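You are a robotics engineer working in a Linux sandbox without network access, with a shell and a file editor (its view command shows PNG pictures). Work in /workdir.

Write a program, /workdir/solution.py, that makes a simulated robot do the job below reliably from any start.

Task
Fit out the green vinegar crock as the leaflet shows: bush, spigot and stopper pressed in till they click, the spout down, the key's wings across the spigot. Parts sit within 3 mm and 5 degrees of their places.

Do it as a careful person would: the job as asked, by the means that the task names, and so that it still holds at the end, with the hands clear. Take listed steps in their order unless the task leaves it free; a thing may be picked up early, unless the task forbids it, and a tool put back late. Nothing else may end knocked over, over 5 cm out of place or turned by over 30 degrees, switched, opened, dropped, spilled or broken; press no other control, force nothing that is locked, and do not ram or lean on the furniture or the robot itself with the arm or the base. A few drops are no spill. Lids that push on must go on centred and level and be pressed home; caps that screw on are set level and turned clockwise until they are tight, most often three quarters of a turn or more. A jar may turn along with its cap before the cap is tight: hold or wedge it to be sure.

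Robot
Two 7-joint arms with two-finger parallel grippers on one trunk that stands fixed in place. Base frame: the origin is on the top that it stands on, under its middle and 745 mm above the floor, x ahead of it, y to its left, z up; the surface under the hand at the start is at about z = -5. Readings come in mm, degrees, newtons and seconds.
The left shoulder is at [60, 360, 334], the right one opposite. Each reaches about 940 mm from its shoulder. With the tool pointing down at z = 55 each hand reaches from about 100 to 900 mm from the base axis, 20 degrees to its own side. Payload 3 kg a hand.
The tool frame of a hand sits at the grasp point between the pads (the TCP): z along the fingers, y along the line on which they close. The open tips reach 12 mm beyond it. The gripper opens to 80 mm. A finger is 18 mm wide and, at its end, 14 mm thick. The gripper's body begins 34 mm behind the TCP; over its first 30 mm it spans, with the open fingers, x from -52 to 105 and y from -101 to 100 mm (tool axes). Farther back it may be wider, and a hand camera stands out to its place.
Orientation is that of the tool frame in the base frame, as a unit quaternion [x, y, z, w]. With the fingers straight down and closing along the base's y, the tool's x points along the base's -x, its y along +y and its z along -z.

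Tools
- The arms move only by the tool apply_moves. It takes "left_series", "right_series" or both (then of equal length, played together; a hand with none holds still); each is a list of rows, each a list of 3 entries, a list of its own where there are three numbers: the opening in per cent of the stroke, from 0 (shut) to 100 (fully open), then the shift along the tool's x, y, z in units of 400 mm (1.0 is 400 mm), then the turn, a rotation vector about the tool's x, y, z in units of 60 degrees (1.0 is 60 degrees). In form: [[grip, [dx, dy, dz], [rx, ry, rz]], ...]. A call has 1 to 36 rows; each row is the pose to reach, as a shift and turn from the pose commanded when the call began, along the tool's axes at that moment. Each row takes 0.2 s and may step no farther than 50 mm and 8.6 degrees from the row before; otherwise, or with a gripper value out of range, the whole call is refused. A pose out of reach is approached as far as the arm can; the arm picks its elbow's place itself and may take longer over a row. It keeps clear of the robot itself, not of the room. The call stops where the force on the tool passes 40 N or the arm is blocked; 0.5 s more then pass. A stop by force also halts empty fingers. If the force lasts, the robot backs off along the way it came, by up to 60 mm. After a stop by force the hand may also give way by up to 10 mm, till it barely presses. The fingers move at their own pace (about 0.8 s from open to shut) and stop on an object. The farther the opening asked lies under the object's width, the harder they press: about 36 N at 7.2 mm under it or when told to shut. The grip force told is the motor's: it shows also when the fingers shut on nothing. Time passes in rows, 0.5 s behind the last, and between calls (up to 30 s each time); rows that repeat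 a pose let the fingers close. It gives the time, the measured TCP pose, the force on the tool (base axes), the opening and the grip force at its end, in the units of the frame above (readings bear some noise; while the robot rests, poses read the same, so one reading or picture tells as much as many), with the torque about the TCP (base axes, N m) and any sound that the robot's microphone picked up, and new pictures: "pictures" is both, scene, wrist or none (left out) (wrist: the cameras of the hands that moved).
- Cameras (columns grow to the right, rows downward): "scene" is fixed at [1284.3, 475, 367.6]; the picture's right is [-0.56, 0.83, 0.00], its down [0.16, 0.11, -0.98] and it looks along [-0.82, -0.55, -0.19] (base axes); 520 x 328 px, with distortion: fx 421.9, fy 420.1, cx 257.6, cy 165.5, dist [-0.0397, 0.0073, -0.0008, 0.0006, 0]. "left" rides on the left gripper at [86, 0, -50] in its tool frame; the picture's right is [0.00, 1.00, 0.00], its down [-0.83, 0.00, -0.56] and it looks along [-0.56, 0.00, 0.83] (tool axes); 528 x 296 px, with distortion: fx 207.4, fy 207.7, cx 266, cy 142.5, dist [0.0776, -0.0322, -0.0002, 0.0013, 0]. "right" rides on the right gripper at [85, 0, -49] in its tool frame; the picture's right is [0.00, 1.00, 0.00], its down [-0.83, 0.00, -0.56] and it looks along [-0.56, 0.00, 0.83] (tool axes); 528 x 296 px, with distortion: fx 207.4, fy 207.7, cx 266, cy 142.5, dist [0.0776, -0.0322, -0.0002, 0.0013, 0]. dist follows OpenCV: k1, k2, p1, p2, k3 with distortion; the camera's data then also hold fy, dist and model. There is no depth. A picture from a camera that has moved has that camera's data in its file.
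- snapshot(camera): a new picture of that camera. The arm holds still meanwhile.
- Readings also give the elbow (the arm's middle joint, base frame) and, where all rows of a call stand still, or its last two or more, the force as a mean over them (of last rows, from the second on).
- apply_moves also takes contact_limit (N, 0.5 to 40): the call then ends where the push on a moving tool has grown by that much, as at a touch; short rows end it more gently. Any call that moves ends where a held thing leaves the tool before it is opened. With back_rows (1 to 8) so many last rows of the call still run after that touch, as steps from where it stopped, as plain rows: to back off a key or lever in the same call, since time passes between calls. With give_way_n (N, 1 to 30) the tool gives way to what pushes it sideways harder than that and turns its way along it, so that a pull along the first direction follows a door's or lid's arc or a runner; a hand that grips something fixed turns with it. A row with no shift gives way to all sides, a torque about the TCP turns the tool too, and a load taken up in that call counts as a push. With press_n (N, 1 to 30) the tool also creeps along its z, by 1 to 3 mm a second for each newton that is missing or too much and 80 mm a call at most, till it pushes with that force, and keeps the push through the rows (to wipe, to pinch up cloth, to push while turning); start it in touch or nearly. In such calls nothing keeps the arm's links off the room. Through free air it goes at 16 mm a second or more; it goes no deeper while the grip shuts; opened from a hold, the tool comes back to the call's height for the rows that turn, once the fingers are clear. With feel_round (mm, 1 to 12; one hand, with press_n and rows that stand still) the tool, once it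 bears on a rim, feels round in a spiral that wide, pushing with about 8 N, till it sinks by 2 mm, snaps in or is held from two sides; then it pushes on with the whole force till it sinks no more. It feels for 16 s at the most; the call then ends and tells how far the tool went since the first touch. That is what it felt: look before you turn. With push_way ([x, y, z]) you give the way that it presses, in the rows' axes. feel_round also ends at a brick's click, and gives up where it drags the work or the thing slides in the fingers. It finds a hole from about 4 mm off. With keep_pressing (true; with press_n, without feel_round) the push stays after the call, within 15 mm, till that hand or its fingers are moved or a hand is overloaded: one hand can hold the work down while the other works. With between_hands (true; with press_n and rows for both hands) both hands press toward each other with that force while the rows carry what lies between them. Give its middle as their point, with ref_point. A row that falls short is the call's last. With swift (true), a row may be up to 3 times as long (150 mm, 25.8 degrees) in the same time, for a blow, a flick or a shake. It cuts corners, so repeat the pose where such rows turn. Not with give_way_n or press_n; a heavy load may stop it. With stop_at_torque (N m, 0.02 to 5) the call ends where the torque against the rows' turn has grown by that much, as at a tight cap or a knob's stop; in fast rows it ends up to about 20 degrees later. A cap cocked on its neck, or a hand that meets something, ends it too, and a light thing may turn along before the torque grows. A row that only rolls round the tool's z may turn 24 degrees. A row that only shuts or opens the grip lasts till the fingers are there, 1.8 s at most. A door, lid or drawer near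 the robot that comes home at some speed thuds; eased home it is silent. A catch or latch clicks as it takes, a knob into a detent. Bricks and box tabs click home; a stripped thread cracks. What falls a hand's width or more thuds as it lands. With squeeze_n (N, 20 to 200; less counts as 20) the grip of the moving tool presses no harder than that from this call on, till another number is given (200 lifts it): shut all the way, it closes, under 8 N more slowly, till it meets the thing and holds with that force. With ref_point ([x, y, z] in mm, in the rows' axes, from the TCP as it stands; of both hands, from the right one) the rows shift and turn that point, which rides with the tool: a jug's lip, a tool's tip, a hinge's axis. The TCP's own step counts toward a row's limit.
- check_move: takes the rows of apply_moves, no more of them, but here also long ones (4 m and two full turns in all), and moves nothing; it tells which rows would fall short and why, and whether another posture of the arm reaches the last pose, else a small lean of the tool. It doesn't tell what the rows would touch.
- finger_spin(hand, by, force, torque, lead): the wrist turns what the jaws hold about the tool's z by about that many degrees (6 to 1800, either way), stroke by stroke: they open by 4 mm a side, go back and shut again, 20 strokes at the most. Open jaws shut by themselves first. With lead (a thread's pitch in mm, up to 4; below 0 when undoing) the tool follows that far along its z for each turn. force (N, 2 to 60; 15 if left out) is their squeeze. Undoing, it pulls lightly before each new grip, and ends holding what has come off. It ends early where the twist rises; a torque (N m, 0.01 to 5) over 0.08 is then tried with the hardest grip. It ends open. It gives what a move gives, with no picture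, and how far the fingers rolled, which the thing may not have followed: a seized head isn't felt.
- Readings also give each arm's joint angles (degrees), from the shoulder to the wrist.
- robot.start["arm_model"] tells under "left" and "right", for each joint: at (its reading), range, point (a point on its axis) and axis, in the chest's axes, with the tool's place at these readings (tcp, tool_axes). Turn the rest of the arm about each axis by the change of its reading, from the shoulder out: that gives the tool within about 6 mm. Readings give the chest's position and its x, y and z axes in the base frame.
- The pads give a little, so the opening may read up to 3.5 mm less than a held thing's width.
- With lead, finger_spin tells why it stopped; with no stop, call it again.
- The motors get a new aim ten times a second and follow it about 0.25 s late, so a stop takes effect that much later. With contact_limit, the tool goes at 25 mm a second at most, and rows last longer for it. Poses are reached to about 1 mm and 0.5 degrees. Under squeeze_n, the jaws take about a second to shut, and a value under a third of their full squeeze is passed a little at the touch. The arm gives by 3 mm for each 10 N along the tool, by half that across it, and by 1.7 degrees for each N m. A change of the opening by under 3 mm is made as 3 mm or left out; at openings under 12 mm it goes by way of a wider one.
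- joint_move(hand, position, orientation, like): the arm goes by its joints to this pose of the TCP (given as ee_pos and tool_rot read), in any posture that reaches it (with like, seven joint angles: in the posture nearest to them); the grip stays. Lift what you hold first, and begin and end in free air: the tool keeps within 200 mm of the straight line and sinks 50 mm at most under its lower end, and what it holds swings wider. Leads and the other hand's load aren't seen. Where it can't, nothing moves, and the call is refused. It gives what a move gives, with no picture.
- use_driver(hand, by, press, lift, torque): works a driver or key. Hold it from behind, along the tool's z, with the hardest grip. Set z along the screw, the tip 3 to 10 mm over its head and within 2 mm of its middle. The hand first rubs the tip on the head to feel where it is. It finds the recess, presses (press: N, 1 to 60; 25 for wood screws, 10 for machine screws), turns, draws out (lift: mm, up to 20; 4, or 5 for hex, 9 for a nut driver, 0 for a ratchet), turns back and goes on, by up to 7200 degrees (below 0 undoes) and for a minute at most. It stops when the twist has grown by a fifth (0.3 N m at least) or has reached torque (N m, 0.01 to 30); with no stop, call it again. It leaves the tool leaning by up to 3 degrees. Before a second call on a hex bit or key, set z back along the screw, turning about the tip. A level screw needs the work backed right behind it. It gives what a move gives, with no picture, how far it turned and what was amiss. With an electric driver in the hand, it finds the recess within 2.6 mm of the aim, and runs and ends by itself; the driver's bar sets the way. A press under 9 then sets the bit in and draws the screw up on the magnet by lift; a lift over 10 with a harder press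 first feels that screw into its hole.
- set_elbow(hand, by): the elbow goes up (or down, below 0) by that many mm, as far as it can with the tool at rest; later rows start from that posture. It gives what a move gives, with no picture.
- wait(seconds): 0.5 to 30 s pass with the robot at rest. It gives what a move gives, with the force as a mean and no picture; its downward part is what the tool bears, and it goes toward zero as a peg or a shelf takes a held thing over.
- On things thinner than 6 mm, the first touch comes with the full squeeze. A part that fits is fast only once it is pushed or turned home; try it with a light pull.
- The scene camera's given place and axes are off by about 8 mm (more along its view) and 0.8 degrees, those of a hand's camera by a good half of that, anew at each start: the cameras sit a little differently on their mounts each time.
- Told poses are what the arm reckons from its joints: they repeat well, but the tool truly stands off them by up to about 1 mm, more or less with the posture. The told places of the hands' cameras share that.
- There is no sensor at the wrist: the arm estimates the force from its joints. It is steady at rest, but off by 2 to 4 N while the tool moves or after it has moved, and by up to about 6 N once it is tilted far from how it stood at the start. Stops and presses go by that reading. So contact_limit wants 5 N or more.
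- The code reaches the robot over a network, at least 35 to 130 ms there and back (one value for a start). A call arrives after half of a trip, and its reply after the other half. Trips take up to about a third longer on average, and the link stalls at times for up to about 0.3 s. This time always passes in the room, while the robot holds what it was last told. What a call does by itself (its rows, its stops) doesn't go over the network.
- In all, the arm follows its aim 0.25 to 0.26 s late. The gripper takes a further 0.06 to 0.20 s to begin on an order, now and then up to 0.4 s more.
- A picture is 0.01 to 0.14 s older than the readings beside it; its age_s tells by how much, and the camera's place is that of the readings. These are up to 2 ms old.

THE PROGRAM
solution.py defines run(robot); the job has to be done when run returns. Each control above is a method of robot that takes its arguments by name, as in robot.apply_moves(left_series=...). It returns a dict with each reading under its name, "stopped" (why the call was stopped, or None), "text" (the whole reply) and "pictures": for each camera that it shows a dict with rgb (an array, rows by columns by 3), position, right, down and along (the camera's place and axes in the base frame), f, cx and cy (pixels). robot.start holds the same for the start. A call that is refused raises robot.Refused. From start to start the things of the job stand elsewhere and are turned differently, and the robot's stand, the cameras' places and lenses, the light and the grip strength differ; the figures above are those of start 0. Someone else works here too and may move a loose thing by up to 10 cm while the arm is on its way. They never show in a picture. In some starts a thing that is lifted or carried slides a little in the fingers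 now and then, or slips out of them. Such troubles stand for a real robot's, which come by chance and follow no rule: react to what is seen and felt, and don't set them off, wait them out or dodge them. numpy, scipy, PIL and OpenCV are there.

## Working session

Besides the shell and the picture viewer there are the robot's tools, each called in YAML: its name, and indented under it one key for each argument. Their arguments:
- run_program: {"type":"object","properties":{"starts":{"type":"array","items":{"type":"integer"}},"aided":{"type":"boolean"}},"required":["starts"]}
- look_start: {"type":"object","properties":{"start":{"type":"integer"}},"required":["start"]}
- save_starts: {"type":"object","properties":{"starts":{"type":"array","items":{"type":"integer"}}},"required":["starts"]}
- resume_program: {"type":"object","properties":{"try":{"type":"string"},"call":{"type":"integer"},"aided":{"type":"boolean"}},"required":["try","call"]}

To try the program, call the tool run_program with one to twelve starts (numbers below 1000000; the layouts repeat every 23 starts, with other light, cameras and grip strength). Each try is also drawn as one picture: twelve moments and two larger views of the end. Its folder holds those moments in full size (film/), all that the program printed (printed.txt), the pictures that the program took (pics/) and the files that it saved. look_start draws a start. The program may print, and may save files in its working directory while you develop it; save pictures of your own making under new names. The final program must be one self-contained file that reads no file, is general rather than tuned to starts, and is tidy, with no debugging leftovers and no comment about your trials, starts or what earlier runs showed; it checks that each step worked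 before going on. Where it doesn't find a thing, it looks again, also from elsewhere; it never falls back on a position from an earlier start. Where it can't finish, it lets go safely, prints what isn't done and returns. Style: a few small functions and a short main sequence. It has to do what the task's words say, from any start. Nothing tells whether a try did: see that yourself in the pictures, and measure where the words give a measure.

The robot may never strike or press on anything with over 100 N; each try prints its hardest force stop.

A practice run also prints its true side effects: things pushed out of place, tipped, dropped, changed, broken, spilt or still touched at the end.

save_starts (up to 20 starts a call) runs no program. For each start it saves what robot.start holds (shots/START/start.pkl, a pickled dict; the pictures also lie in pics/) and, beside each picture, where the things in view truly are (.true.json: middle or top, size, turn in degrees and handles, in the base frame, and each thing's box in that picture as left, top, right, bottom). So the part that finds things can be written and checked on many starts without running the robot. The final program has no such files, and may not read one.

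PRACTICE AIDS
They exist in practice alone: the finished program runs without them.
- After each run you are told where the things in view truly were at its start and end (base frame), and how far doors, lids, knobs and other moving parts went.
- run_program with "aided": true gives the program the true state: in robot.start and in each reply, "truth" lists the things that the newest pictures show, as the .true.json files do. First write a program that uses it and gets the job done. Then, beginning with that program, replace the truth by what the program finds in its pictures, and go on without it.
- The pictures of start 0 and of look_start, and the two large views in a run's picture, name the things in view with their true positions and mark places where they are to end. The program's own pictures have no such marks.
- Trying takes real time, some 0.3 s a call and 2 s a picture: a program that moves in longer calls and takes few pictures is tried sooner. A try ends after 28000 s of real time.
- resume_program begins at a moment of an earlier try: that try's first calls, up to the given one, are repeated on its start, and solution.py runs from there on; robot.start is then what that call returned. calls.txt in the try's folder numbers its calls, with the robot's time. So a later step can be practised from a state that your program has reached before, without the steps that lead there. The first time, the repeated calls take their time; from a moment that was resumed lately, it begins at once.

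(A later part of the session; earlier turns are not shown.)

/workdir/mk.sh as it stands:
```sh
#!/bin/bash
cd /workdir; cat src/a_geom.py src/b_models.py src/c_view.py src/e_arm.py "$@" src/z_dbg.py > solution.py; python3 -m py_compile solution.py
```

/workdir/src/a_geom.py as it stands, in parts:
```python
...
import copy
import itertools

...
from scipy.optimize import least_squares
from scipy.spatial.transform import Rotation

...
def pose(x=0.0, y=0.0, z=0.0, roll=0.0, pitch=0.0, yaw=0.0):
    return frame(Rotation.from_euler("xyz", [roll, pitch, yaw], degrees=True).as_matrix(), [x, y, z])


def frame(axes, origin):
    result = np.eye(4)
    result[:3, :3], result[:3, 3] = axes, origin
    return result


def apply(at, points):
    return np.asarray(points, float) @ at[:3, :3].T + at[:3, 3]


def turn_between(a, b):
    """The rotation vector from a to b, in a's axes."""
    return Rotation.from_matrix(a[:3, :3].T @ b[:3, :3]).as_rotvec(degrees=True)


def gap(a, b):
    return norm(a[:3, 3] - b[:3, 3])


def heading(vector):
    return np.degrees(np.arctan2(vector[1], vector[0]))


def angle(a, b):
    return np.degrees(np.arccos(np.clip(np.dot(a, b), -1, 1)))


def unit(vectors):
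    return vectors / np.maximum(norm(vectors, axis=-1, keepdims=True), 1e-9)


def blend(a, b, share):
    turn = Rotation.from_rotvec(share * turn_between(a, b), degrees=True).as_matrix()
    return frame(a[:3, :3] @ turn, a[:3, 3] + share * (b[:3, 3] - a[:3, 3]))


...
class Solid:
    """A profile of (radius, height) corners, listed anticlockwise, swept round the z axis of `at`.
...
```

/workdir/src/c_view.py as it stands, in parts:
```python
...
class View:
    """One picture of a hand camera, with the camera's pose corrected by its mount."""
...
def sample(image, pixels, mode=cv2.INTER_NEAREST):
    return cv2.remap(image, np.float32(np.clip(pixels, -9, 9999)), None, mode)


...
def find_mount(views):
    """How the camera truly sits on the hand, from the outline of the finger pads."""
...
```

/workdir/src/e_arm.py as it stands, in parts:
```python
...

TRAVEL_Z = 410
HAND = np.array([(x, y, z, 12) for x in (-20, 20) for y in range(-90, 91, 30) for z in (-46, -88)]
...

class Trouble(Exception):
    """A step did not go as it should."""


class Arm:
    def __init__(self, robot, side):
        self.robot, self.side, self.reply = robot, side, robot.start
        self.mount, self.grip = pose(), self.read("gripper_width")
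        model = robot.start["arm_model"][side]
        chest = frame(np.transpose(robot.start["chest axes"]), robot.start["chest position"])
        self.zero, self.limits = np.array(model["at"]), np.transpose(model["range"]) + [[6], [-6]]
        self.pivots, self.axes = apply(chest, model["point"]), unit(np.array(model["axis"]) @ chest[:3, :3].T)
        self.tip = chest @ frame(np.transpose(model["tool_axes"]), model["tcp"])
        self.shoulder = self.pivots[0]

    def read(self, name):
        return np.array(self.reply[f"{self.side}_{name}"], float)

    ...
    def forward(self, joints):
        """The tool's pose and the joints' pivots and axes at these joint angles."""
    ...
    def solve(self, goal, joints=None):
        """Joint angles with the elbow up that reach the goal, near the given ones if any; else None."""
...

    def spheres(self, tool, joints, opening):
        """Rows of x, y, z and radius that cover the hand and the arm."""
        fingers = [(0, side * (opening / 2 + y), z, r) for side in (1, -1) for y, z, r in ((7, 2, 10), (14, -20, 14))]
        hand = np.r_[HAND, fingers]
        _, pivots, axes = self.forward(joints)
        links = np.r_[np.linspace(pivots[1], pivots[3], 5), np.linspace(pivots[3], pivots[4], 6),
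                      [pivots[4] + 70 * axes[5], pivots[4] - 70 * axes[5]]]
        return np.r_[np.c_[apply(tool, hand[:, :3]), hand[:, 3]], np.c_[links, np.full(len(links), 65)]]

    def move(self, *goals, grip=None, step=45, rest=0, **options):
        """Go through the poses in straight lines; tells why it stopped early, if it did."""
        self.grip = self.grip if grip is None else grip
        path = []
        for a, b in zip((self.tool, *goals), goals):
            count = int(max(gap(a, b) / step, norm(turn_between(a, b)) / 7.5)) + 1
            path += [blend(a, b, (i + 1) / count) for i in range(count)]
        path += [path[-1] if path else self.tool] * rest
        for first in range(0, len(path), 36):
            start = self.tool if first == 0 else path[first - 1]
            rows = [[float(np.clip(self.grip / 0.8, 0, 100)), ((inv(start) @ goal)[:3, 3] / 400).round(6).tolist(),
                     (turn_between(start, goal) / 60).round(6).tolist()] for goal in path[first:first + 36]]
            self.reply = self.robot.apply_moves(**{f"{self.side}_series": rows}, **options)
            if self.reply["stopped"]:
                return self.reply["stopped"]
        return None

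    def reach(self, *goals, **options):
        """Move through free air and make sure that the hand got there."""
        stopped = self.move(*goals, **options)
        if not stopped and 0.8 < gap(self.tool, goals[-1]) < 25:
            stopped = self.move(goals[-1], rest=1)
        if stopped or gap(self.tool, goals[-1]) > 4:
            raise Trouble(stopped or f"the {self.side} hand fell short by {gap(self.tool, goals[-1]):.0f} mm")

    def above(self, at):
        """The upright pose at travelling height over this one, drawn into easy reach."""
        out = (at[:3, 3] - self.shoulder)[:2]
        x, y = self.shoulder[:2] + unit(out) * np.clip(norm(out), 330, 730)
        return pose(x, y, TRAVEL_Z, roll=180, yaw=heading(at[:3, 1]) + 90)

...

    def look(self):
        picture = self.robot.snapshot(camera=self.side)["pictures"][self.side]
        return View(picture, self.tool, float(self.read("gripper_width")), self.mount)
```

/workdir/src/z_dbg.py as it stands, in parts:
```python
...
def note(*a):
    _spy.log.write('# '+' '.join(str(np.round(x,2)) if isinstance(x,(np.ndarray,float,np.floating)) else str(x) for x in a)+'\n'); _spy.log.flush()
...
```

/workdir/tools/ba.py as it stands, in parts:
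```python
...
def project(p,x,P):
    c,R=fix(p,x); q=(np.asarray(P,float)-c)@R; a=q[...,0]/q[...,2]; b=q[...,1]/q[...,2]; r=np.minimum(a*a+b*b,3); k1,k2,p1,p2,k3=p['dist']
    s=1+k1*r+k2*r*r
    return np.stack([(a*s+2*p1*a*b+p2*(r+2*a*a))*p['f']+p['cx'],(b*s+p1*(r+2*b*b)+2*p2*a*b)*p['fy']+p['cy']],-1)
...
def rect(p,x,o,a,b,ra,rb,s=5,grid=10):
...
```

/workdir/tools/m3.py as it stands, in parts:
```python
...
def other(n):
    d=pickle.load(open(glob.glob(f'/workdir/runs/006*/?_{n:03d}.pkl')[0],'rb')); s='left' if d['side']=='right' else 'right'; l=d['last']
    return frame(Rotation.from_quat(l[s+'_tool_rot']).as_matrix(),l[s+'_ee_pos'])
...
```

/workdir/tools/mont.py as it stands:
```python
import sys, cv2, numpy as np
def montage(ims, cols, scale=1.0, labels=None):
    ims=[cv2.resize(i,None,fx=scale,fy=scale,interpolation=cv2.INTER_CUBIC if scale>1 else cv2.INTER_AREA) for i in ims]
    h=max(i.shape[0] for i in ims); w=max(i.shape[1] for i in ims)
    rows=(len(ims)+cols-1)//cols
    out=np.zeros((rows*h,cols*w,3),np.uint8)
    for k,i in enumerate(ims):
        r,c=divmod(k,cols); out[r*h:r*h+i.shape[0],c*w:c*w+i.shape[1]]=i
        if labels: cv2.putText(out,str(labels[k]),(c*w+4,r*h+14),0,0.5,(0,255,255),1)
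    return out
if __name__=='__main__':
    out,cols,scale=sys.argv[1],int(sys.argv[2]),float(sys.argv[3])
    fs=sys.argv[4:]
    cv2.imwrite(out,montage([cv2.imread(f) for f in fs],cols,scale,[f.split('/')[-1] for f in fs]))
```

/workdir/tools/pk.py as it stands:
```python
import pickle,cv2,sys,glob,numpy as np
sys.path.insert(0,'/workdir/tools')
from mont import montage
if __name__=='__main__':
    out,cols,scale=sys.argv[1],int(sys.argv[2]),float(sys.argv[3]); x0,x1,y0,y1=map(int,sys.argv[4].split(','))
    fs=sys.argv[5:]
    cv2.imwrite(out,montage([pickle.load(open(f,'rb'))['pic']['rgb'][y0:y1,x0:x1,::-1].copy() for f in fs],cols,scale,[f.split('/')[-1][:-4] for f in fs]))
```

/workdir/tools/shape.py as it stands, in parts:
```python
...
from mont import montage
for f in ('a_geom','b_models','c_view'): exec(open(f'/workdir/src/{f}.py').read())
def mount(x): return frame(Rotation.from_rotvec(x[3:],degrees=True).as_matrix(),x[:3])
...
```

View /workdir/v/a.png

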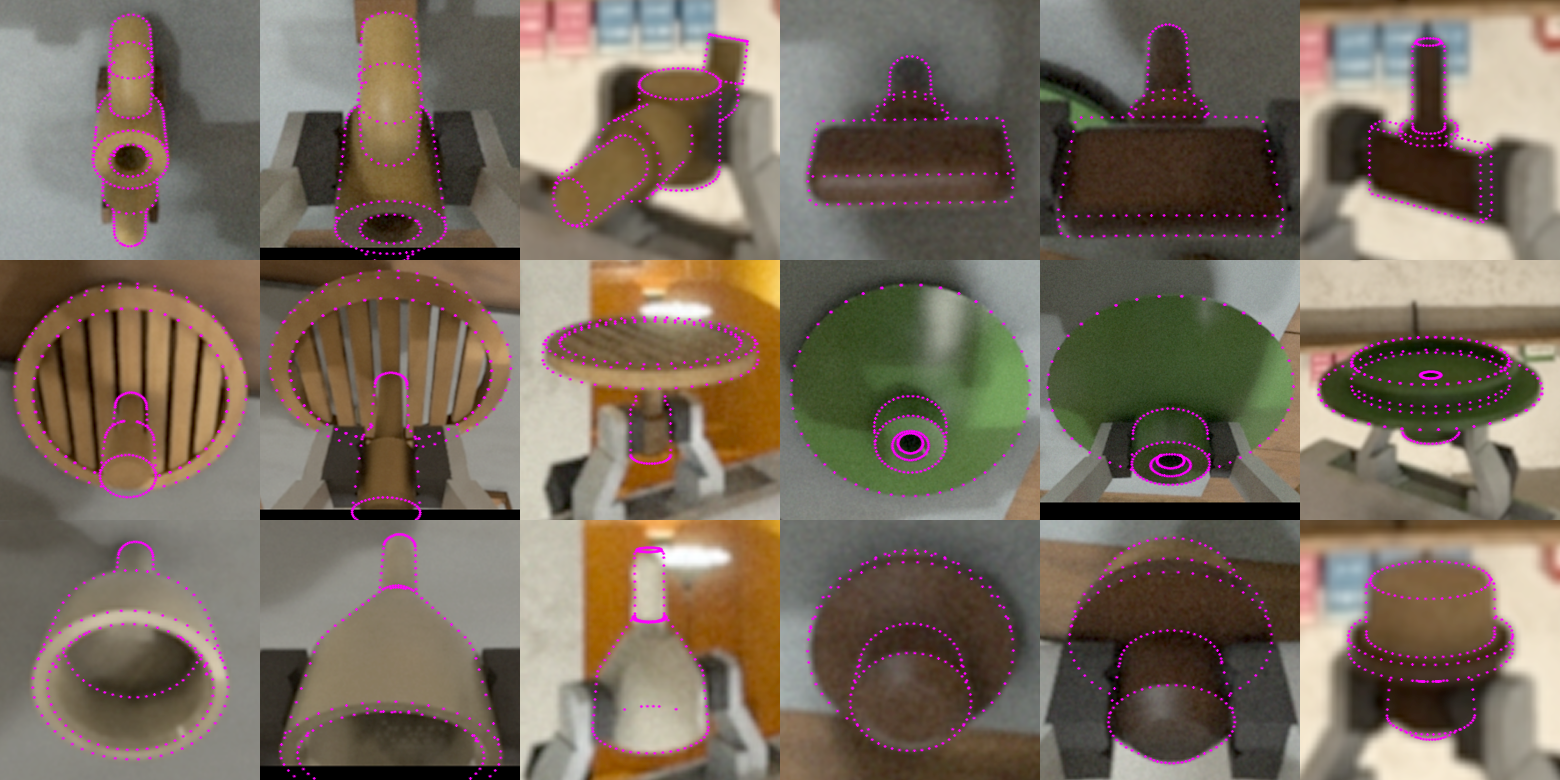

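```bash
cd /workdir && cat > src/b_models.py <<'EOF'
@dataclass(eq=False)
class Thing:
    """Something in the workplace; `at` is its pose while that is known."""
    name: str
    model: list
    turns: tuple = (0,)         # turns about its z axis that leave it looking the same
    at: np.ndarray = None

    @cached_property
    def cloud(self):
        return np.concatenate([solid.edges[:, 0] for solid in self.model])


@dataclass(eq=False)
class Part(Thing):
    """A thing that goes into its host along its own -z."""
    host: Thing = None
    seat: np.ndarray = None     # its place, in the host's frame
    depth: float = 0            # how far it goes in
    snaps: bool = False
    handle: tuple = None        # where the fingers take it
    width: float = 0            # its width there


ROUND = tuple(range(0, 360, 30))
BOARD = Thing("board", [
    Solid("grey", [(0, -12), (450, -12), (450, 0), (0, 0)], slab=170 / 450)])
CROCK = Thing("crock", [
    Solid("green", [(0, 36), (56, 36), (71.6, 60), (80, 90), (81, 120), (79.3, 145), (69, 165), (58.3, 185), (60, 210),
                    (51.8, 210), (49.3, 207), (49.3, 152), (42, 152), (42, 140), (0, 140)]),
    Solid("green", [(13.4, 70), (23.8, 70), (20, 97), (15, 97), (13.4, 95)], pose(z=80, pitch=90))])
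BUSH = Part("bush", [
    Solid("cork", [(7.2, -18), (12.2, -18), (13, -16.5), (13, 0), (16.2, 0), (15.6, 16), (8.8, 16), (7.2, 14)])],
    ROUND, host=CROCK, seat=pose(97, 0, 80, pitch=90), depth=18, snaps=True, handle=(0, 0, 13), width=32)
SPIGOT = Part("spigot", [
    Solid("boxwood", [(0, -26), (6, -26), (7, -24.5), (7, 0), (11, 0), (9.3, 20), (6.9, 20), (6.9, 54), (0, 58)]),
    Solid("boxwood", [(0, -13), (12.4, -13), (12.4, 14), (6.9, 14), (5.4, 12), (5.4, -10), (0, -10)],
          pose(z=29, pitch=-90)),
    Solid("boxwood", [(0, -6), (5, -4), (6.9, 0), (6.6, 13.5), (0, 13.5)], pose(4, 0, 56, pitch=71))],
    host=BUSH, seat=pose(z=16), depth=26, snaps=True, handle=(-2, 0, 29), width=25)
KEY = Part("key", [
    Solid("rosewood", [(0, 0), (4, 0), (4.9, 1.5), (4.9, 23), (8, 23), (8, 26), (0, 26)]),
    Solid("rosewood", [(0, 26), (18.6, 26), (18.6, 43.5), (0, 43.5)], slab=3.4 / 18.6)],
    (0, 180), host=SPIGOT, seat=pose(9, 0, 29, pitch=-90), depth=23, handle=(0, 0, 37), width=38)
GRATE = Part("grate", [
    Solid("oak", [(0, 0), (47, 0), (48.2, 1.5), (48.2, 7.5), (6.5, 7.5), (6.5, 28), (8.4, 32), (8.4, 52), (0, 52)])],
    ROUND, host=CROCK, seat=pose(z=152), depth=58, handle=(0, 0, 43), width=16)
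LID = Part("lid", [
    Solid("green", [(5.8, 10), (43, 10), (43, 0), (48, 0), (48, 10), (60.5, 10), (61, 14), (17.6, 25.5), (16, 40),
                    (8.2, 40), (5.8, 38)])],
    ROUND, host=CROCK, seat=pose(z=200), depth=10, handle=(0, 0, 36), width=34)
CUP = Part("cup", [
    Solid("cream", [(0, 0), (4.5, 0), (5.5, 1.5), (5.5, 24), (19.5, 44.6), (21.1, 64), (18.1, 64), (16.7, 62),
                    (16.7, 47), (0, 47)])],
    ROUND, host=LID, seat=pose(z=16), depth=24, handle=(0, 0, 57), width=41)
STOPPER = Part("stopper", [
    Solid("rosewood", [(0, 0), (15, 0), (16.2, 1.5), (16.2, 14), (20.8, 14), (20.8, 17.5), (10, 21.5), (11, 33.5),
                       (6, 37), (0, 37)])],
    ROUND, host=CUP, seat=pose(z=50), depth=14, snaps=True, handle=(0, 0, 33), width=21)
PARTS = [BUSH, SPIGOT, KEY, GRATE, LID, CUP, STOPPER]

# The hand in the tool's frame: a pad's outline and a finger's hulls (y from the jaw's face), and covering spheres.
PAD = [(9, -1.2, 9.3), (9, 9.4, 9.4), (9, 9.5, -5.3), (-9, 8.6, -5.2), (-9, 0, -5.3)]
FINGER = [[(10.5, -1.5, 11), (10.5, 16, 11), (10.5, -1.5, -7), (10.5, 17, -7)],
          [(12, 7, -6), (12, 17, -6), (12, 5, -40), (12, 34, -40)]]
HAND = np.array([(x, y, z, 12) for x in (-20, 20) for y in range(-90, 91, 30) for z in (-46, -88)]
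                + [(-40, 0, -46, 12), (-40, 0, -88, 12), (86, 0, -54, 21), (55, 0, -75, 18)]
                + [(0, 0, z, 56) for z in (-140, -200, -260)], float)
DOWN = pose(roll=180)


EOF
sed -i 's/^import itertools/import itertools\nfrom dataclasses import dataclass\nfrom functools import cached_property/; s/^from scipy.spatial.transform/from scipy.spatial import cKDTree\nfrom scipy.spatial.transform/' src/a_geom.py
python3 - <<'EOF'
s=open('/workdir/src/e_arm.py').read()
a=s.index('TRAVEL_Z'); b=s.index('class Trouble')
s=s[:a]+s[b:]
a=s.index('    def spheres'); b=s.index('    def move(')
s=s[:a]+'''    def links(self, joints):
        """Spheres (x, y, z, radius) that cover the arm, from its foot to its wrist."""
        _, pivots, axes = self.forward(joints)
        centres = np.r_[np.linspace(pivots[1] - [0, 0, 300], pivots[1], 4), np.linspace(pivots[1], pivots[3], 4),
                        np.linspace(pivots[3], pivots[4], 6), [pivots[4] + 60 * axes[5], pivots[4] - 60 * axes[5]]]
        return np.c_[centres, np.full(len(centres), 62)]

    def spheres(self):
        return np.r_[hand_spheres(self.tool, 80), self.links(self.read("joint angles"))]

    def strain(self, joints):
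        """How awkward a posture is: joints near their ends, the elbow swung out or nearly straight."""
        room = np.minimum(joints - self.limits[0], self.limits[1] - joints)
        return np.clip(20 - room, 0, None).sum() + abs(joints[2]) / 3 + max(0, 75 - joints[3])

'''+s[b:]
a=s.index('    def above'); b=s.index('    def look')
s=s[:a]+s[b:]
s=s.replace('class Arm:','''def hand_spheres(tool, opening):
    fingers = [(0, side * (opening / 2 + y), z, r) for side in (1, -1) for y, z, r in ((7, 1, 9), (14, -20, 13))]
    spheres = np.r_[HAND, fingers]
    return np.c_[apply(tool, spheres[:, :3]), spheres[:, 3]]


def apart(spheres, others):
    return (norm(spheres[:, None, :3] - others[:, :3], axis=2) - spheres[:, 3:] - others[:, 3]).min()


class Room:
    """The free space round the things as they are now known, and under the leaflet that leans behind the board."""

    def __init__(self, *ignored):
        slope = [(-178 - 0.56 * z, y, z) for y in range(-600, 601, 20) for z in range(0, 270, 20)]
        clouds = [apply(t.at, t.cloud[::3]) for t in (BOARD, CROCK, *PARTS) if t.at is not None and t not in ignored]
        self.tree = cKDTree(np.concatenate([apply(BOARD.at, slope), *clouds]))

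    def clearance(self, spheres):
        nearest = np.minimum(self.tree.query(spheres[:, :3])[0], spheres[:, 2] - BOARD.at[2, 3])
        return min((nearest - spheres[:, 3]).min(), apart(spheres, TRUNK))


class Arm:''')
s=s.replace('class Trouble','TRUNK = np.array([(-30, 0, z, 35) for z in range(0, 900, 30)], float)\n\n\nclass Trouble')
s=s.replace('self.mount, self.grip = pose(), self.read("gripper_width")','self.mount, self.grip, self.load, self.other = pose(), self.read("gripper_width"), None, None')
s+='''def tightness(clearance):
    return 400 / (clearance + 6) if clearance > 0 else np.inf


def easiest(arms, goals, room, opening=80, avoid=None):
    """Yields (cost, arm, index) for the tool poses that an arm can take, the easiest first."""
    rough = [tightness(room.clearance(hand_spheres(goal, opening))) + angle(goal[:3, 2], [0, 0, -1]) / 2
             if goal[2, 2] < -0.2 else np.inf for goal in goals]
    queue = sorted((cost, False, i, k) for i, cost in enumerate(rough) for k in range(len(arms)))
    while queue and queue[0][0] < np.inf:
        cost, solved, i, k = heapq.heappop(queue)
        if solved:
            yield cost, arms[k], i
        elif (joints := arms[k].solve(goals[i])) is not None:
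            forearm = arms[k].links(joints)[8:]
            others = arms[k].other.links(arms[k].other.zero)[:4] if avoid is None else avoid
            cost += arms[k].strain(joints) + tightness(room.clearance(forearm))
            cost += tightness(apart(np.r_[forearm, hand_spheres(goals[i], opening)], others) - 5)
            heapq.heappush(queue, (cost, True, i, k))


def raised(arm, at, joints, height):
    """A pose over this one at that height, set upright and drawn in as far as the arm needs, with its joints."""
    out = (at[:3, 3] - arm.shoulder)[:2]
    height = max(height, at[2, 3])
    easy = pose(*arm.shoulder[:2] + unit(out) * np.clip(norm(out), 350, 680), height, 180, 0, heading(at[:3, 1]) + 90)
    for share in np.linspace(0, 1, 6):
        high = blend(frame(at[:3, :3], [*at[:2, 3], height]), easy, share)
        if (solved := arm.solve(high, joints)) is not None:
            return high, solved
    raise Trouble(f"the {arm.side} arm finds no way up")


def travel(arm, goal, **options):
    """Go up as far as needed to pass everything, then across, then down to the goal."""
    room, last, ways = Room(arm.load), arm.solve(goal), []
    load = np.empty((0, 3)) if arm.load is None else apply(arm.hold, arm.load.cloud[::20])
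    for height in (130, 180, 230, 280, 330, 380, 430):
        up, first = raised(arm, arm.tool, arm.read("joint angles"), height)
        down, second = raised(arm, goal, last, height)
        postures = np.linspace(first, second, int(abs(second - first).max() / 7) + 2)
        tools = [arm.forward(joints)[0] for joints in postures]
        swept = np.concatenate([np.r_[hand_spheres(tool, 80), arm.links(joints)[8:], np.insert(apply(tool, load), 3, 0, 1)]
                                for tool, joints in zip(tools, postures)])
        ways.append((min(room.clearance(swept), apart(swept, arm.other.spheres())), [up, *tools[1:-1], down, goal]))
        if ways[-1][0] > 30:
            break
    clearance, way = max(ways, key=lambda w: w[0])
    note("travel", arm.side, len(ways), clearance)
    if clearance < 0:
        raise Trouble(f"the {arm.side} arm finds no free way")
    arm.reach(*way, **options)


def park(arm):
    """Put the arm out of the other one's way, elbow up."""
    x, y, _ = arm.shoulder
    home = pose(x + 320, y * 1.55, 430, 180, 0, 180)
    if gap(arm.tool, home) > 20:
        travel(arm, home)
    joints = arm.solve(home)
    if abs(joints - arm.read("joint angles")).max() > 15:
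        arm.reply = arm.robot.joint_move(hand=arm.side, position=home[:3, 3].tolist(), like=joints.tolist(),
                                         orientation=Rotation.from_matrix(home[:3, :3]).as_quat().tolist())


def look_at(arms, point, distance, yaws=ROUND, slants=(0, 10)):
    """Take a picture of the point, from a camera so many degrees off the vertical over it."""
    goals = [pose(*point, pitch=slant, yaw=yaw) @ pose(z=distance, pitch=-34) @ DOWN @ pose(-86, 0, 50)
             for yaw in yaws for slant in slants]
    for _, arm, i in easiest(arms, goals, Room()):
        park(arm.other)
        travel(arm, goals[i], rest=1)
        return arm.look()
    raise Trouble("no camera can get there")


'''
open('/workdir/src/e_arm.py','w').write(s)
EOF
sed -i 's/^import itertools/import heapq\nimport itertools/' src/a_geom.py
cat > src/y_truth.py <<'EOF'
def true_pose(name,t,z0=None):
    c=t['centre']
    if name=='crock': return pose(*c[:2],t['foot_top_z'][0],yaw=t['yaw']-90)@pose(-8.5)
    if name=='board': return pose(*c[:2],t['foot_top_z'][0]+12,yaw=t['yaw']-90)
    if name=='bush': return pose(*c,yaw=t['yaw']-90)@pose(1,pitch=90)
    if name=='spigot': return pose(*c,yaw=t['yaw']-90)@pose(-20.5,0,3.4,pitch=90)
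    return pose(*c[:2],t['foot_top_z'][0],yaw=t['yaw']-90 if name=='key' else 0)
EOF
cat > t2.py <<'EOF'
def run(robot):
    arms=L,R=Arm(robot,'left'),Arm(robot,'right'); L.other,R.other=R,L
    for A in arms:
        A.reach(pose(430,A.shoulder[1]*0.55,450,yaw=180)@pose(pitch=-25)@DOWN,rest=1); A.look()
    def upd():
        for t in (CROCK,*PARTS):
            if t.name in robot.truth: t.at=true_pose(t.name,robot.truth[t.name])
    upd(); BOARD.at=CROCK.at@pose(69)
    for y in (380,190,-190,-380):
        look_at(arms,apply(BOARD.at,[0,y,0]),340); upd()
        if y==190:
            look_at(arms,apply(CROCK.at,[30,0,170]),230,yaws=heading(BOARD.at[:3,0])+np.array([-30,0,30]),slants=(30,40))
EOF
./mk.sh src/y_truth.py t2.py
```

```text
(no output)
```

run_program:
  starts: [4]
  aided: true

```text
start 4: the program ran to its end; ended at 65 s after 25 calls; force stops 0; side effects: none; picture: runs/007_start4/film.png
truly, at the start (base frame, mm): spigot key middle [558.0, 337.0, 31.0], turned -153.0 degrees; round wooden grate middle [136.0, -98.0, 35.0], turned 59.0 degrees; stoneware lid middle [684.0, 281.0, 29.0], turned -135.0 degrees; filling cup middle [210.0, -184.0, 41.0], turned -34.0 degrees; cork bush middle [333.0, -154.0, 31.0], turned 42.0 degrees; boxwood spigot middle [644.0, 113.0, 37.0], turned 42.0 degrees; knobbed stopper middle [452.0, 223.0, 27.0], turned -116.0 degrees; leaflet middle [392.0, 465.0, 129.0], turned 38.0 degrees; stoneware crock middle [403.0, 67.0, 114.0], turned 42.0 degrees; crock parts board middle [443.0, 22.0, 19.0], turned 42.0 degrees
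truly, at the end (base frame, mm): spigot key middle [558.0, 337.0, 31.0], turned -153.0 degrees; round wooden grate middle [136.0, -98.0, 35.0], turned 59.0 degrees; stoneware lid middle [684.0, 281.0, 29.0], turned -135.0 degrees; filling cup middle [210.0, -184.0, 41.0], turned -34.0 degrees; cork bush middle [333.0, -154.0, 31.0], turned 42.0 degrees; boxwood spigot middle [644.0, 113.0, 37.0], turned 42.0 degrees; knobbed stopper middle [452.0, 223.0, 27.0], turned -116.0 degrees; stoneware crock middle [403.0, 67.0, 114.0], turned 42.0 degrees; crock parts board middle [443.0, 22.0, 19.0], turned 42.0 degrees
Traceback (most recent call last):
  File "solution.py", line 544, in run
    try: _run(_spy)
         ~~~~^^^^^^
  File "solution.py", line 511, in run
    look_at(arms,apply(BOARD.at,[0,y,0]),340); upd()
    ~~~~~~~^^^^^^^^^^^^^^^^^^^^^^^^^^^^^^^^^^
  File "solution.py", line 490, in look_at
    travel(arm, goals[i], rest=1)
    ~~~~~~^^^^^^^^^^^^^^^^^^^^^^^
  File "solution.py", line 469, in travel
    arm.reach(*way, **options)
    ~~~~~~~~~^^^^^^^^^^^^^^^^^
  File "solution.py", line 411, in reach
    raise Trouble(stopped or f"the {self.side} hand fell short by {gap(self.tool, goals[-1]):.0f} mm")
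<run_path>.Trouble: the left hand fell short by 5 mm
```

```bash
cd /workdir && sed -E 's/apply_moves //; s/ w=[^ ]*//; s/\{\} //' runs/007_start4/log.txt | grep -v snapshot | cut -c1-260; python3 tools/pk.py v/a.png 3 1 0,528,0,296 runs/007_start4/*.pkl
```

```text
1 left t=1.8 p=[429.6, 197.6, 449.8] F=[1.3, 3.0, 0.1] q=[6, -13, 12, 113, 10, 104, 17] 
3 right t=3.6 p=[429.9, -198.0, 450.2] F=[0.0, 0.9, -0.4] q=[22, -12, -3, 113, 8, 103, 20] 
# travel right 1 191.52
5 right t=6.8 p=[379.4, -558.5, 430.0] F=[-0.7, -0.1, 0.2] q=[2, -38, -27, 136, -16, 80, -16] 
6 joint_move right {'hand': 'right', 'position': [380.1, -558.31, 430.0], 'like': [-37.43, -33.41, 4.54, 136.34, 2.56, 77.0, -34.21], 'orientation': [0.0, 1.0, 0.0, 0.0]} t=8.7 p=[380.1, -558.4, 429.7] F=[-0.6, -0.2, -0.4] q=[-37, -33, 4, 136, 2, 77, -34] 
# travel left 1 199.76
7 left t=13.6 p=[725.8, 276.7, 262.9] F=[0.6, 2.5, -1.3] q=[5, 29, 10, 89, -30, 72, -64] 
# travel left 1 127.29
9 left t=19.5 p=[584.7, 149.2, 262.4] F=[0.1, 4.2, -0.1] q=[12, 20, 9, 99, 5, 83, 19] 
10 left t=20.5 p=[583.7, 149.3, 263.4] F=[2.0, 4.2, 0.4] q=[12, 20, 9, 99, 5, 83, 19] 
# travel left 1 77.4
12 left t=28.6 p=[496.2, 66.7, 307.2] F=[2.1, -0.9, -0.2] q=[11, 0, 23, 121, 0, 63, -103] 
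13 left t=32.9 p=[448.9, 41.1, 323.7] F=[0.4, 2.7, -0.4] q=[16, -10, 23, 131, 3, 55, -161] 
14 left t=33.9 p=[447.9, 41.0, 322.4] F=[-0.2, 2.3, -0.4] q=[16, -10, 23, 131, 3, 54, -161] 
# travel left 1 94.24
16 left t=42.0 p=[408.0, 530.4, 421.6] F=[1.2, 0.3, 0.1] q=[-32, -32, 5, 136, 3, 75, -44] 
17 left t=43.5 p=[379.9, 557.9, 427.9] F=[0.7, 3.1, 0.4] q=[-38, -34, 5, 137, 3, 77, -35] 
18 left t=44.5 p=[380.1, 557.7, 429.7] F=[1.2, 3.8, -0.3] q=[-38, -34, 5, 136, 3, 77, -35] 
# travel right 1 98.25
19 right t=50.2 p=[302.6, -105.2, 263.0] F=[-1.2, -0.2, 1.6] q=[-5, -21, 47, 142, 18, 78, -1] 
20 right t=51.3 p=[302.0, -105.6, 262.7] F=[-0.5, -0.8, 0.5] q=[-5, -22, 47, 142, 19, 78, -1] 
# travel right 1 97.4
22 right t=55.5 p=[380.8, -558.5, 429.5] F=[-1.3, 0.1, 0.3] q=[-36, -33, 4, 136, 2, 77, -34] 
23 right t=56.5 p=[380.8, -558.6, 430.5] F=[-1.1, -0.2, 0.0] q=[-36, -33, 4, 136, 2, 77, -34] 
# travel left 1 82.62
24 left t=63.9 p=[206.1, -230.3, 263.8] F=[1.4, 4.4, 0.6] q=[24, 31, 50, 102, 10, 68, 68] left hand out of reach, approached as far as the arm can: row 33 (row 33: the arm would meet the other arm; short by 5.0 mm and 0.0 degrees)
25 left t=64.8 p=[206.5, -231.2, 264.0] F=[2.0, 4.0, -0.9] q=[24, 31, 50, 102, 10, 68, 68] left hand out of reach, approached as far as the arm can: row 1 (row 1: the arm would meet the other arm; short by 4.0 mm and 0.0 degrees)
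```

View /workdir/v/a.png

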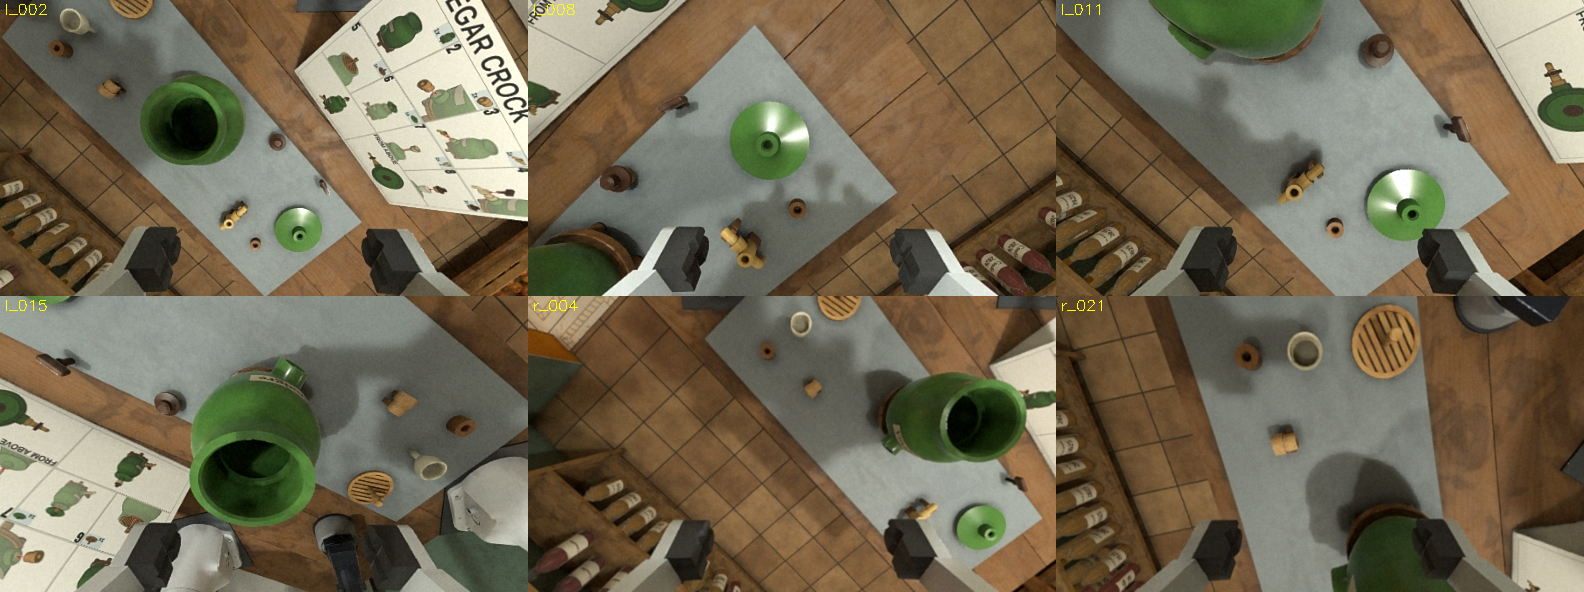

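```bash
cd /workdir && sed -i "s/for f in ('a_geom','b_models','c_view')/note=print\nfor f in ('a_geom','b_models','c_view','y_truth')/" tools/shape.py && cat >> tools/shape.py <<'EOF'
import json
def startview(s,h):
    d=pickle.load(open(f'/workdir/shots/{s}/start.pkl','rb')); a=(d['pictures'][h],frame(Rotation.from_quat(d[h+'_tool_rot']).as_matrix(),d[h+'_ee_pos']),d[h+'_gripper_width'])
    v=View(*a,find_mount([View(*a)])[0]); v.truth={t['name'].split()[-1]:t for t in json.load(open(f'/workdir/shots/{s}/pics/000_{h}.true.json'))['things']}; return v
np.set_printoptions(suppress=True,precision=2,linewidth=200)
EOF
cat > tools/m5.py <<'EOF'
from shape import *
import ba
V=[startview(s,h) for s in range(26) for h in ('left','right')]
mt={'left':find_mount([load('007',n) for n in (2,8,11)])[0],'right':find_mount([load('007',n) for n in (4,21)])[0]}
W=[load('007',n,mt) for n in (2,8,11,15,4,21)]
for w in W: w.truth={**W[0].truth,**w.truth}
S={}
for v in V+W:
    B=true_pose('crock',v.truth['crock'])@pose(69)
    g=np.array([(x,y,0) for x in range(-150,151,15) for y in range(-430,431,15)]); px=v.project(apply(B,g))[None]; ok=sample(v.clear,px)[0]>0
    if ok.sum()<100: continue
    ref=np.median(sample(v.tint,px)[0][ok],0); S.setdefault('ref',[]).append(ref[None]); S.setdefault('board',[]).append(sample(v.tint,px)[0][ok]-ref)
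    g=np.array([(x,y,-12) for x in range(-150,151,15) for y in (470,480)]); px=v.project(apply(B,g))[None]; ok=sample(v.clear,px)[0]>0
    if ok.sum()>5: S.setdefault('table',[]).append(sample(v.tint,px)[0][ok]-ref)
    for t in (CROCK,*PARTS):
        if t.name not in v.truth: continue
        at=true_pose(t.name,v.truth[t.name]); m=np.zeros_like(v.clear)
        for s in t.model:
            P=s.edges[:,0]
            if t is CUP: P=P[P[:,2]>30]
            if t is GRATE: P=P[P[:,2]<10]
            cv2.fillConvexPoly(m,cv2.convexHull(np.int32(np.round(v.project(apply(at,P))))),1)
        m=cv2.erode(m,np.ones((3,3)))&v.clear
        if m.sum()>8: S.setdefault(t.name,[]).append(v.tint[m>0]-ref)
for k,l in S.items():
    M=np.array([np.median(x,0) for x in l]); A=np.concatenate(l)
    print(k,len(l),'med',np.median(M,0),'view range',M.min(0),M.max(0),'pix 15/85',np.percentile(A,15,0),np.percentile(A,85,0))
B=true_pose('board',W[0].truth['board']); ims=[]
for v,z,ra,rb in ((W[2],14,(0,130),(170,320)),(W[5],14,(0,150),(-360,-160))):
    m=mt[v.side]; ims.append(ba.rect(v.lens,np.r_[m[:3,3],turn_between(pose(),m)],B[:3,3]+[0,0,z],B[:3,0],B[:3,1],ra,rb,3))
cv2.imwrite('/workdir/v/a.png',montage(ims,2))
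def ground(v,px,z):
    return least_squares(lambda p:v.project(np.array([*p,z]))-px,v.eye[:2]).x
print('pole foot',ground(W[5],(1500-1056,5),0),ground(W[3],(335,530-296),0))
EOF
cd tools; time python3 m5.py
```

```text
ref 58 med [ 4.75 -0.03 -0.08] view range [ 4.42 -0.08 -0.14] [ 5.14  0.05 -0.03] pix 15/85 [ 4.57 -0.05 -0.11] [ 4.93  0.01 -0.06]
board 58 med [0. 0. 0.] view range [-0.  0.  0.] [0. 0. 0.] pix 15/85 [-0.37 -0.03 -0.36] [0.23 0.02 0.02]
table 48 med [-0.22  0.31 -0.31] view range [-0.46 -0.14 -0.4 ] [ 0.14  0.35 -0.23] pix 15/85 [-0.4   0.26 -0.36] [ 0.04  0.34 -0.24]
crock 49 med [-0.63 -0.28 -0.59] view range [-1.28 -0.37 -0.69] [-0.38  0.19 -0.18] pix 15/85 [-1.42 -0.4  -0.76] [-0.29 -0.17 -0.38]
spigot 56 med [-0.11  0.25 -0.49] view range [-0.47  0.02 -0.54] [ 0.4   0.28 -0.01] pix 15/85 [-0.62  0.19 -0.61] [ 0.09  0.29 -0.31]
key 51 med [-0.68  0.25 -0.15] view range [-1.36  0.02 -0.29] [-0.01  0.36 -0.01] pix 15/85 [-1.24  0.08 -0.28] [-0.17  0.35 -0.04]
lid 49 med [-0.24 -0.31 -0.57] view range [-0.5  -0.36 -0.67] [ 0.04 -0.14 -0.28] pix 15/85 [-0.45 -0.37 -0.69] [ 0.15 -0.14 -0.27]
bush 20 med [ 0.14  0.25 -0.36] view range [-0.68 -0.45 -0.78] [ 0.34  0.3  -0.34] pix 15/85 [-0.16  0.21 -0.39] [ 0.28  0.28 -0.29]
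stopper 30 med [-0.7   0.25 -0.17] view range [-2.18 -0.56 -0.81] [ 0.04  0.36 -0.01] pix 15/85 [-1.32  0.   -0.39] [-0.3   0.37 -0.05]
grate 10 med [-0.08  0.31 -0.44] view range [-0.27  0.29 -0.48] [ 0.1   0.33 -0.38] pix 15/85 [-0.41  0.27 -0.52] [ 0.12  0.35 -0.37]
cup 10 med [-0.03  0.1  -0.15] view range [-0.35  0.07 -0.19] [ 0.15  0.11 -0.12] pix 15/85 [-0.41  0.07 -0.2 ] [ 0.23  0.12 -0.11]
pole foot [ 5.86 14.63] [-3.62 -3.83]
real	0m11.320s
user	0m10.970s
sys	0m0.465s
```

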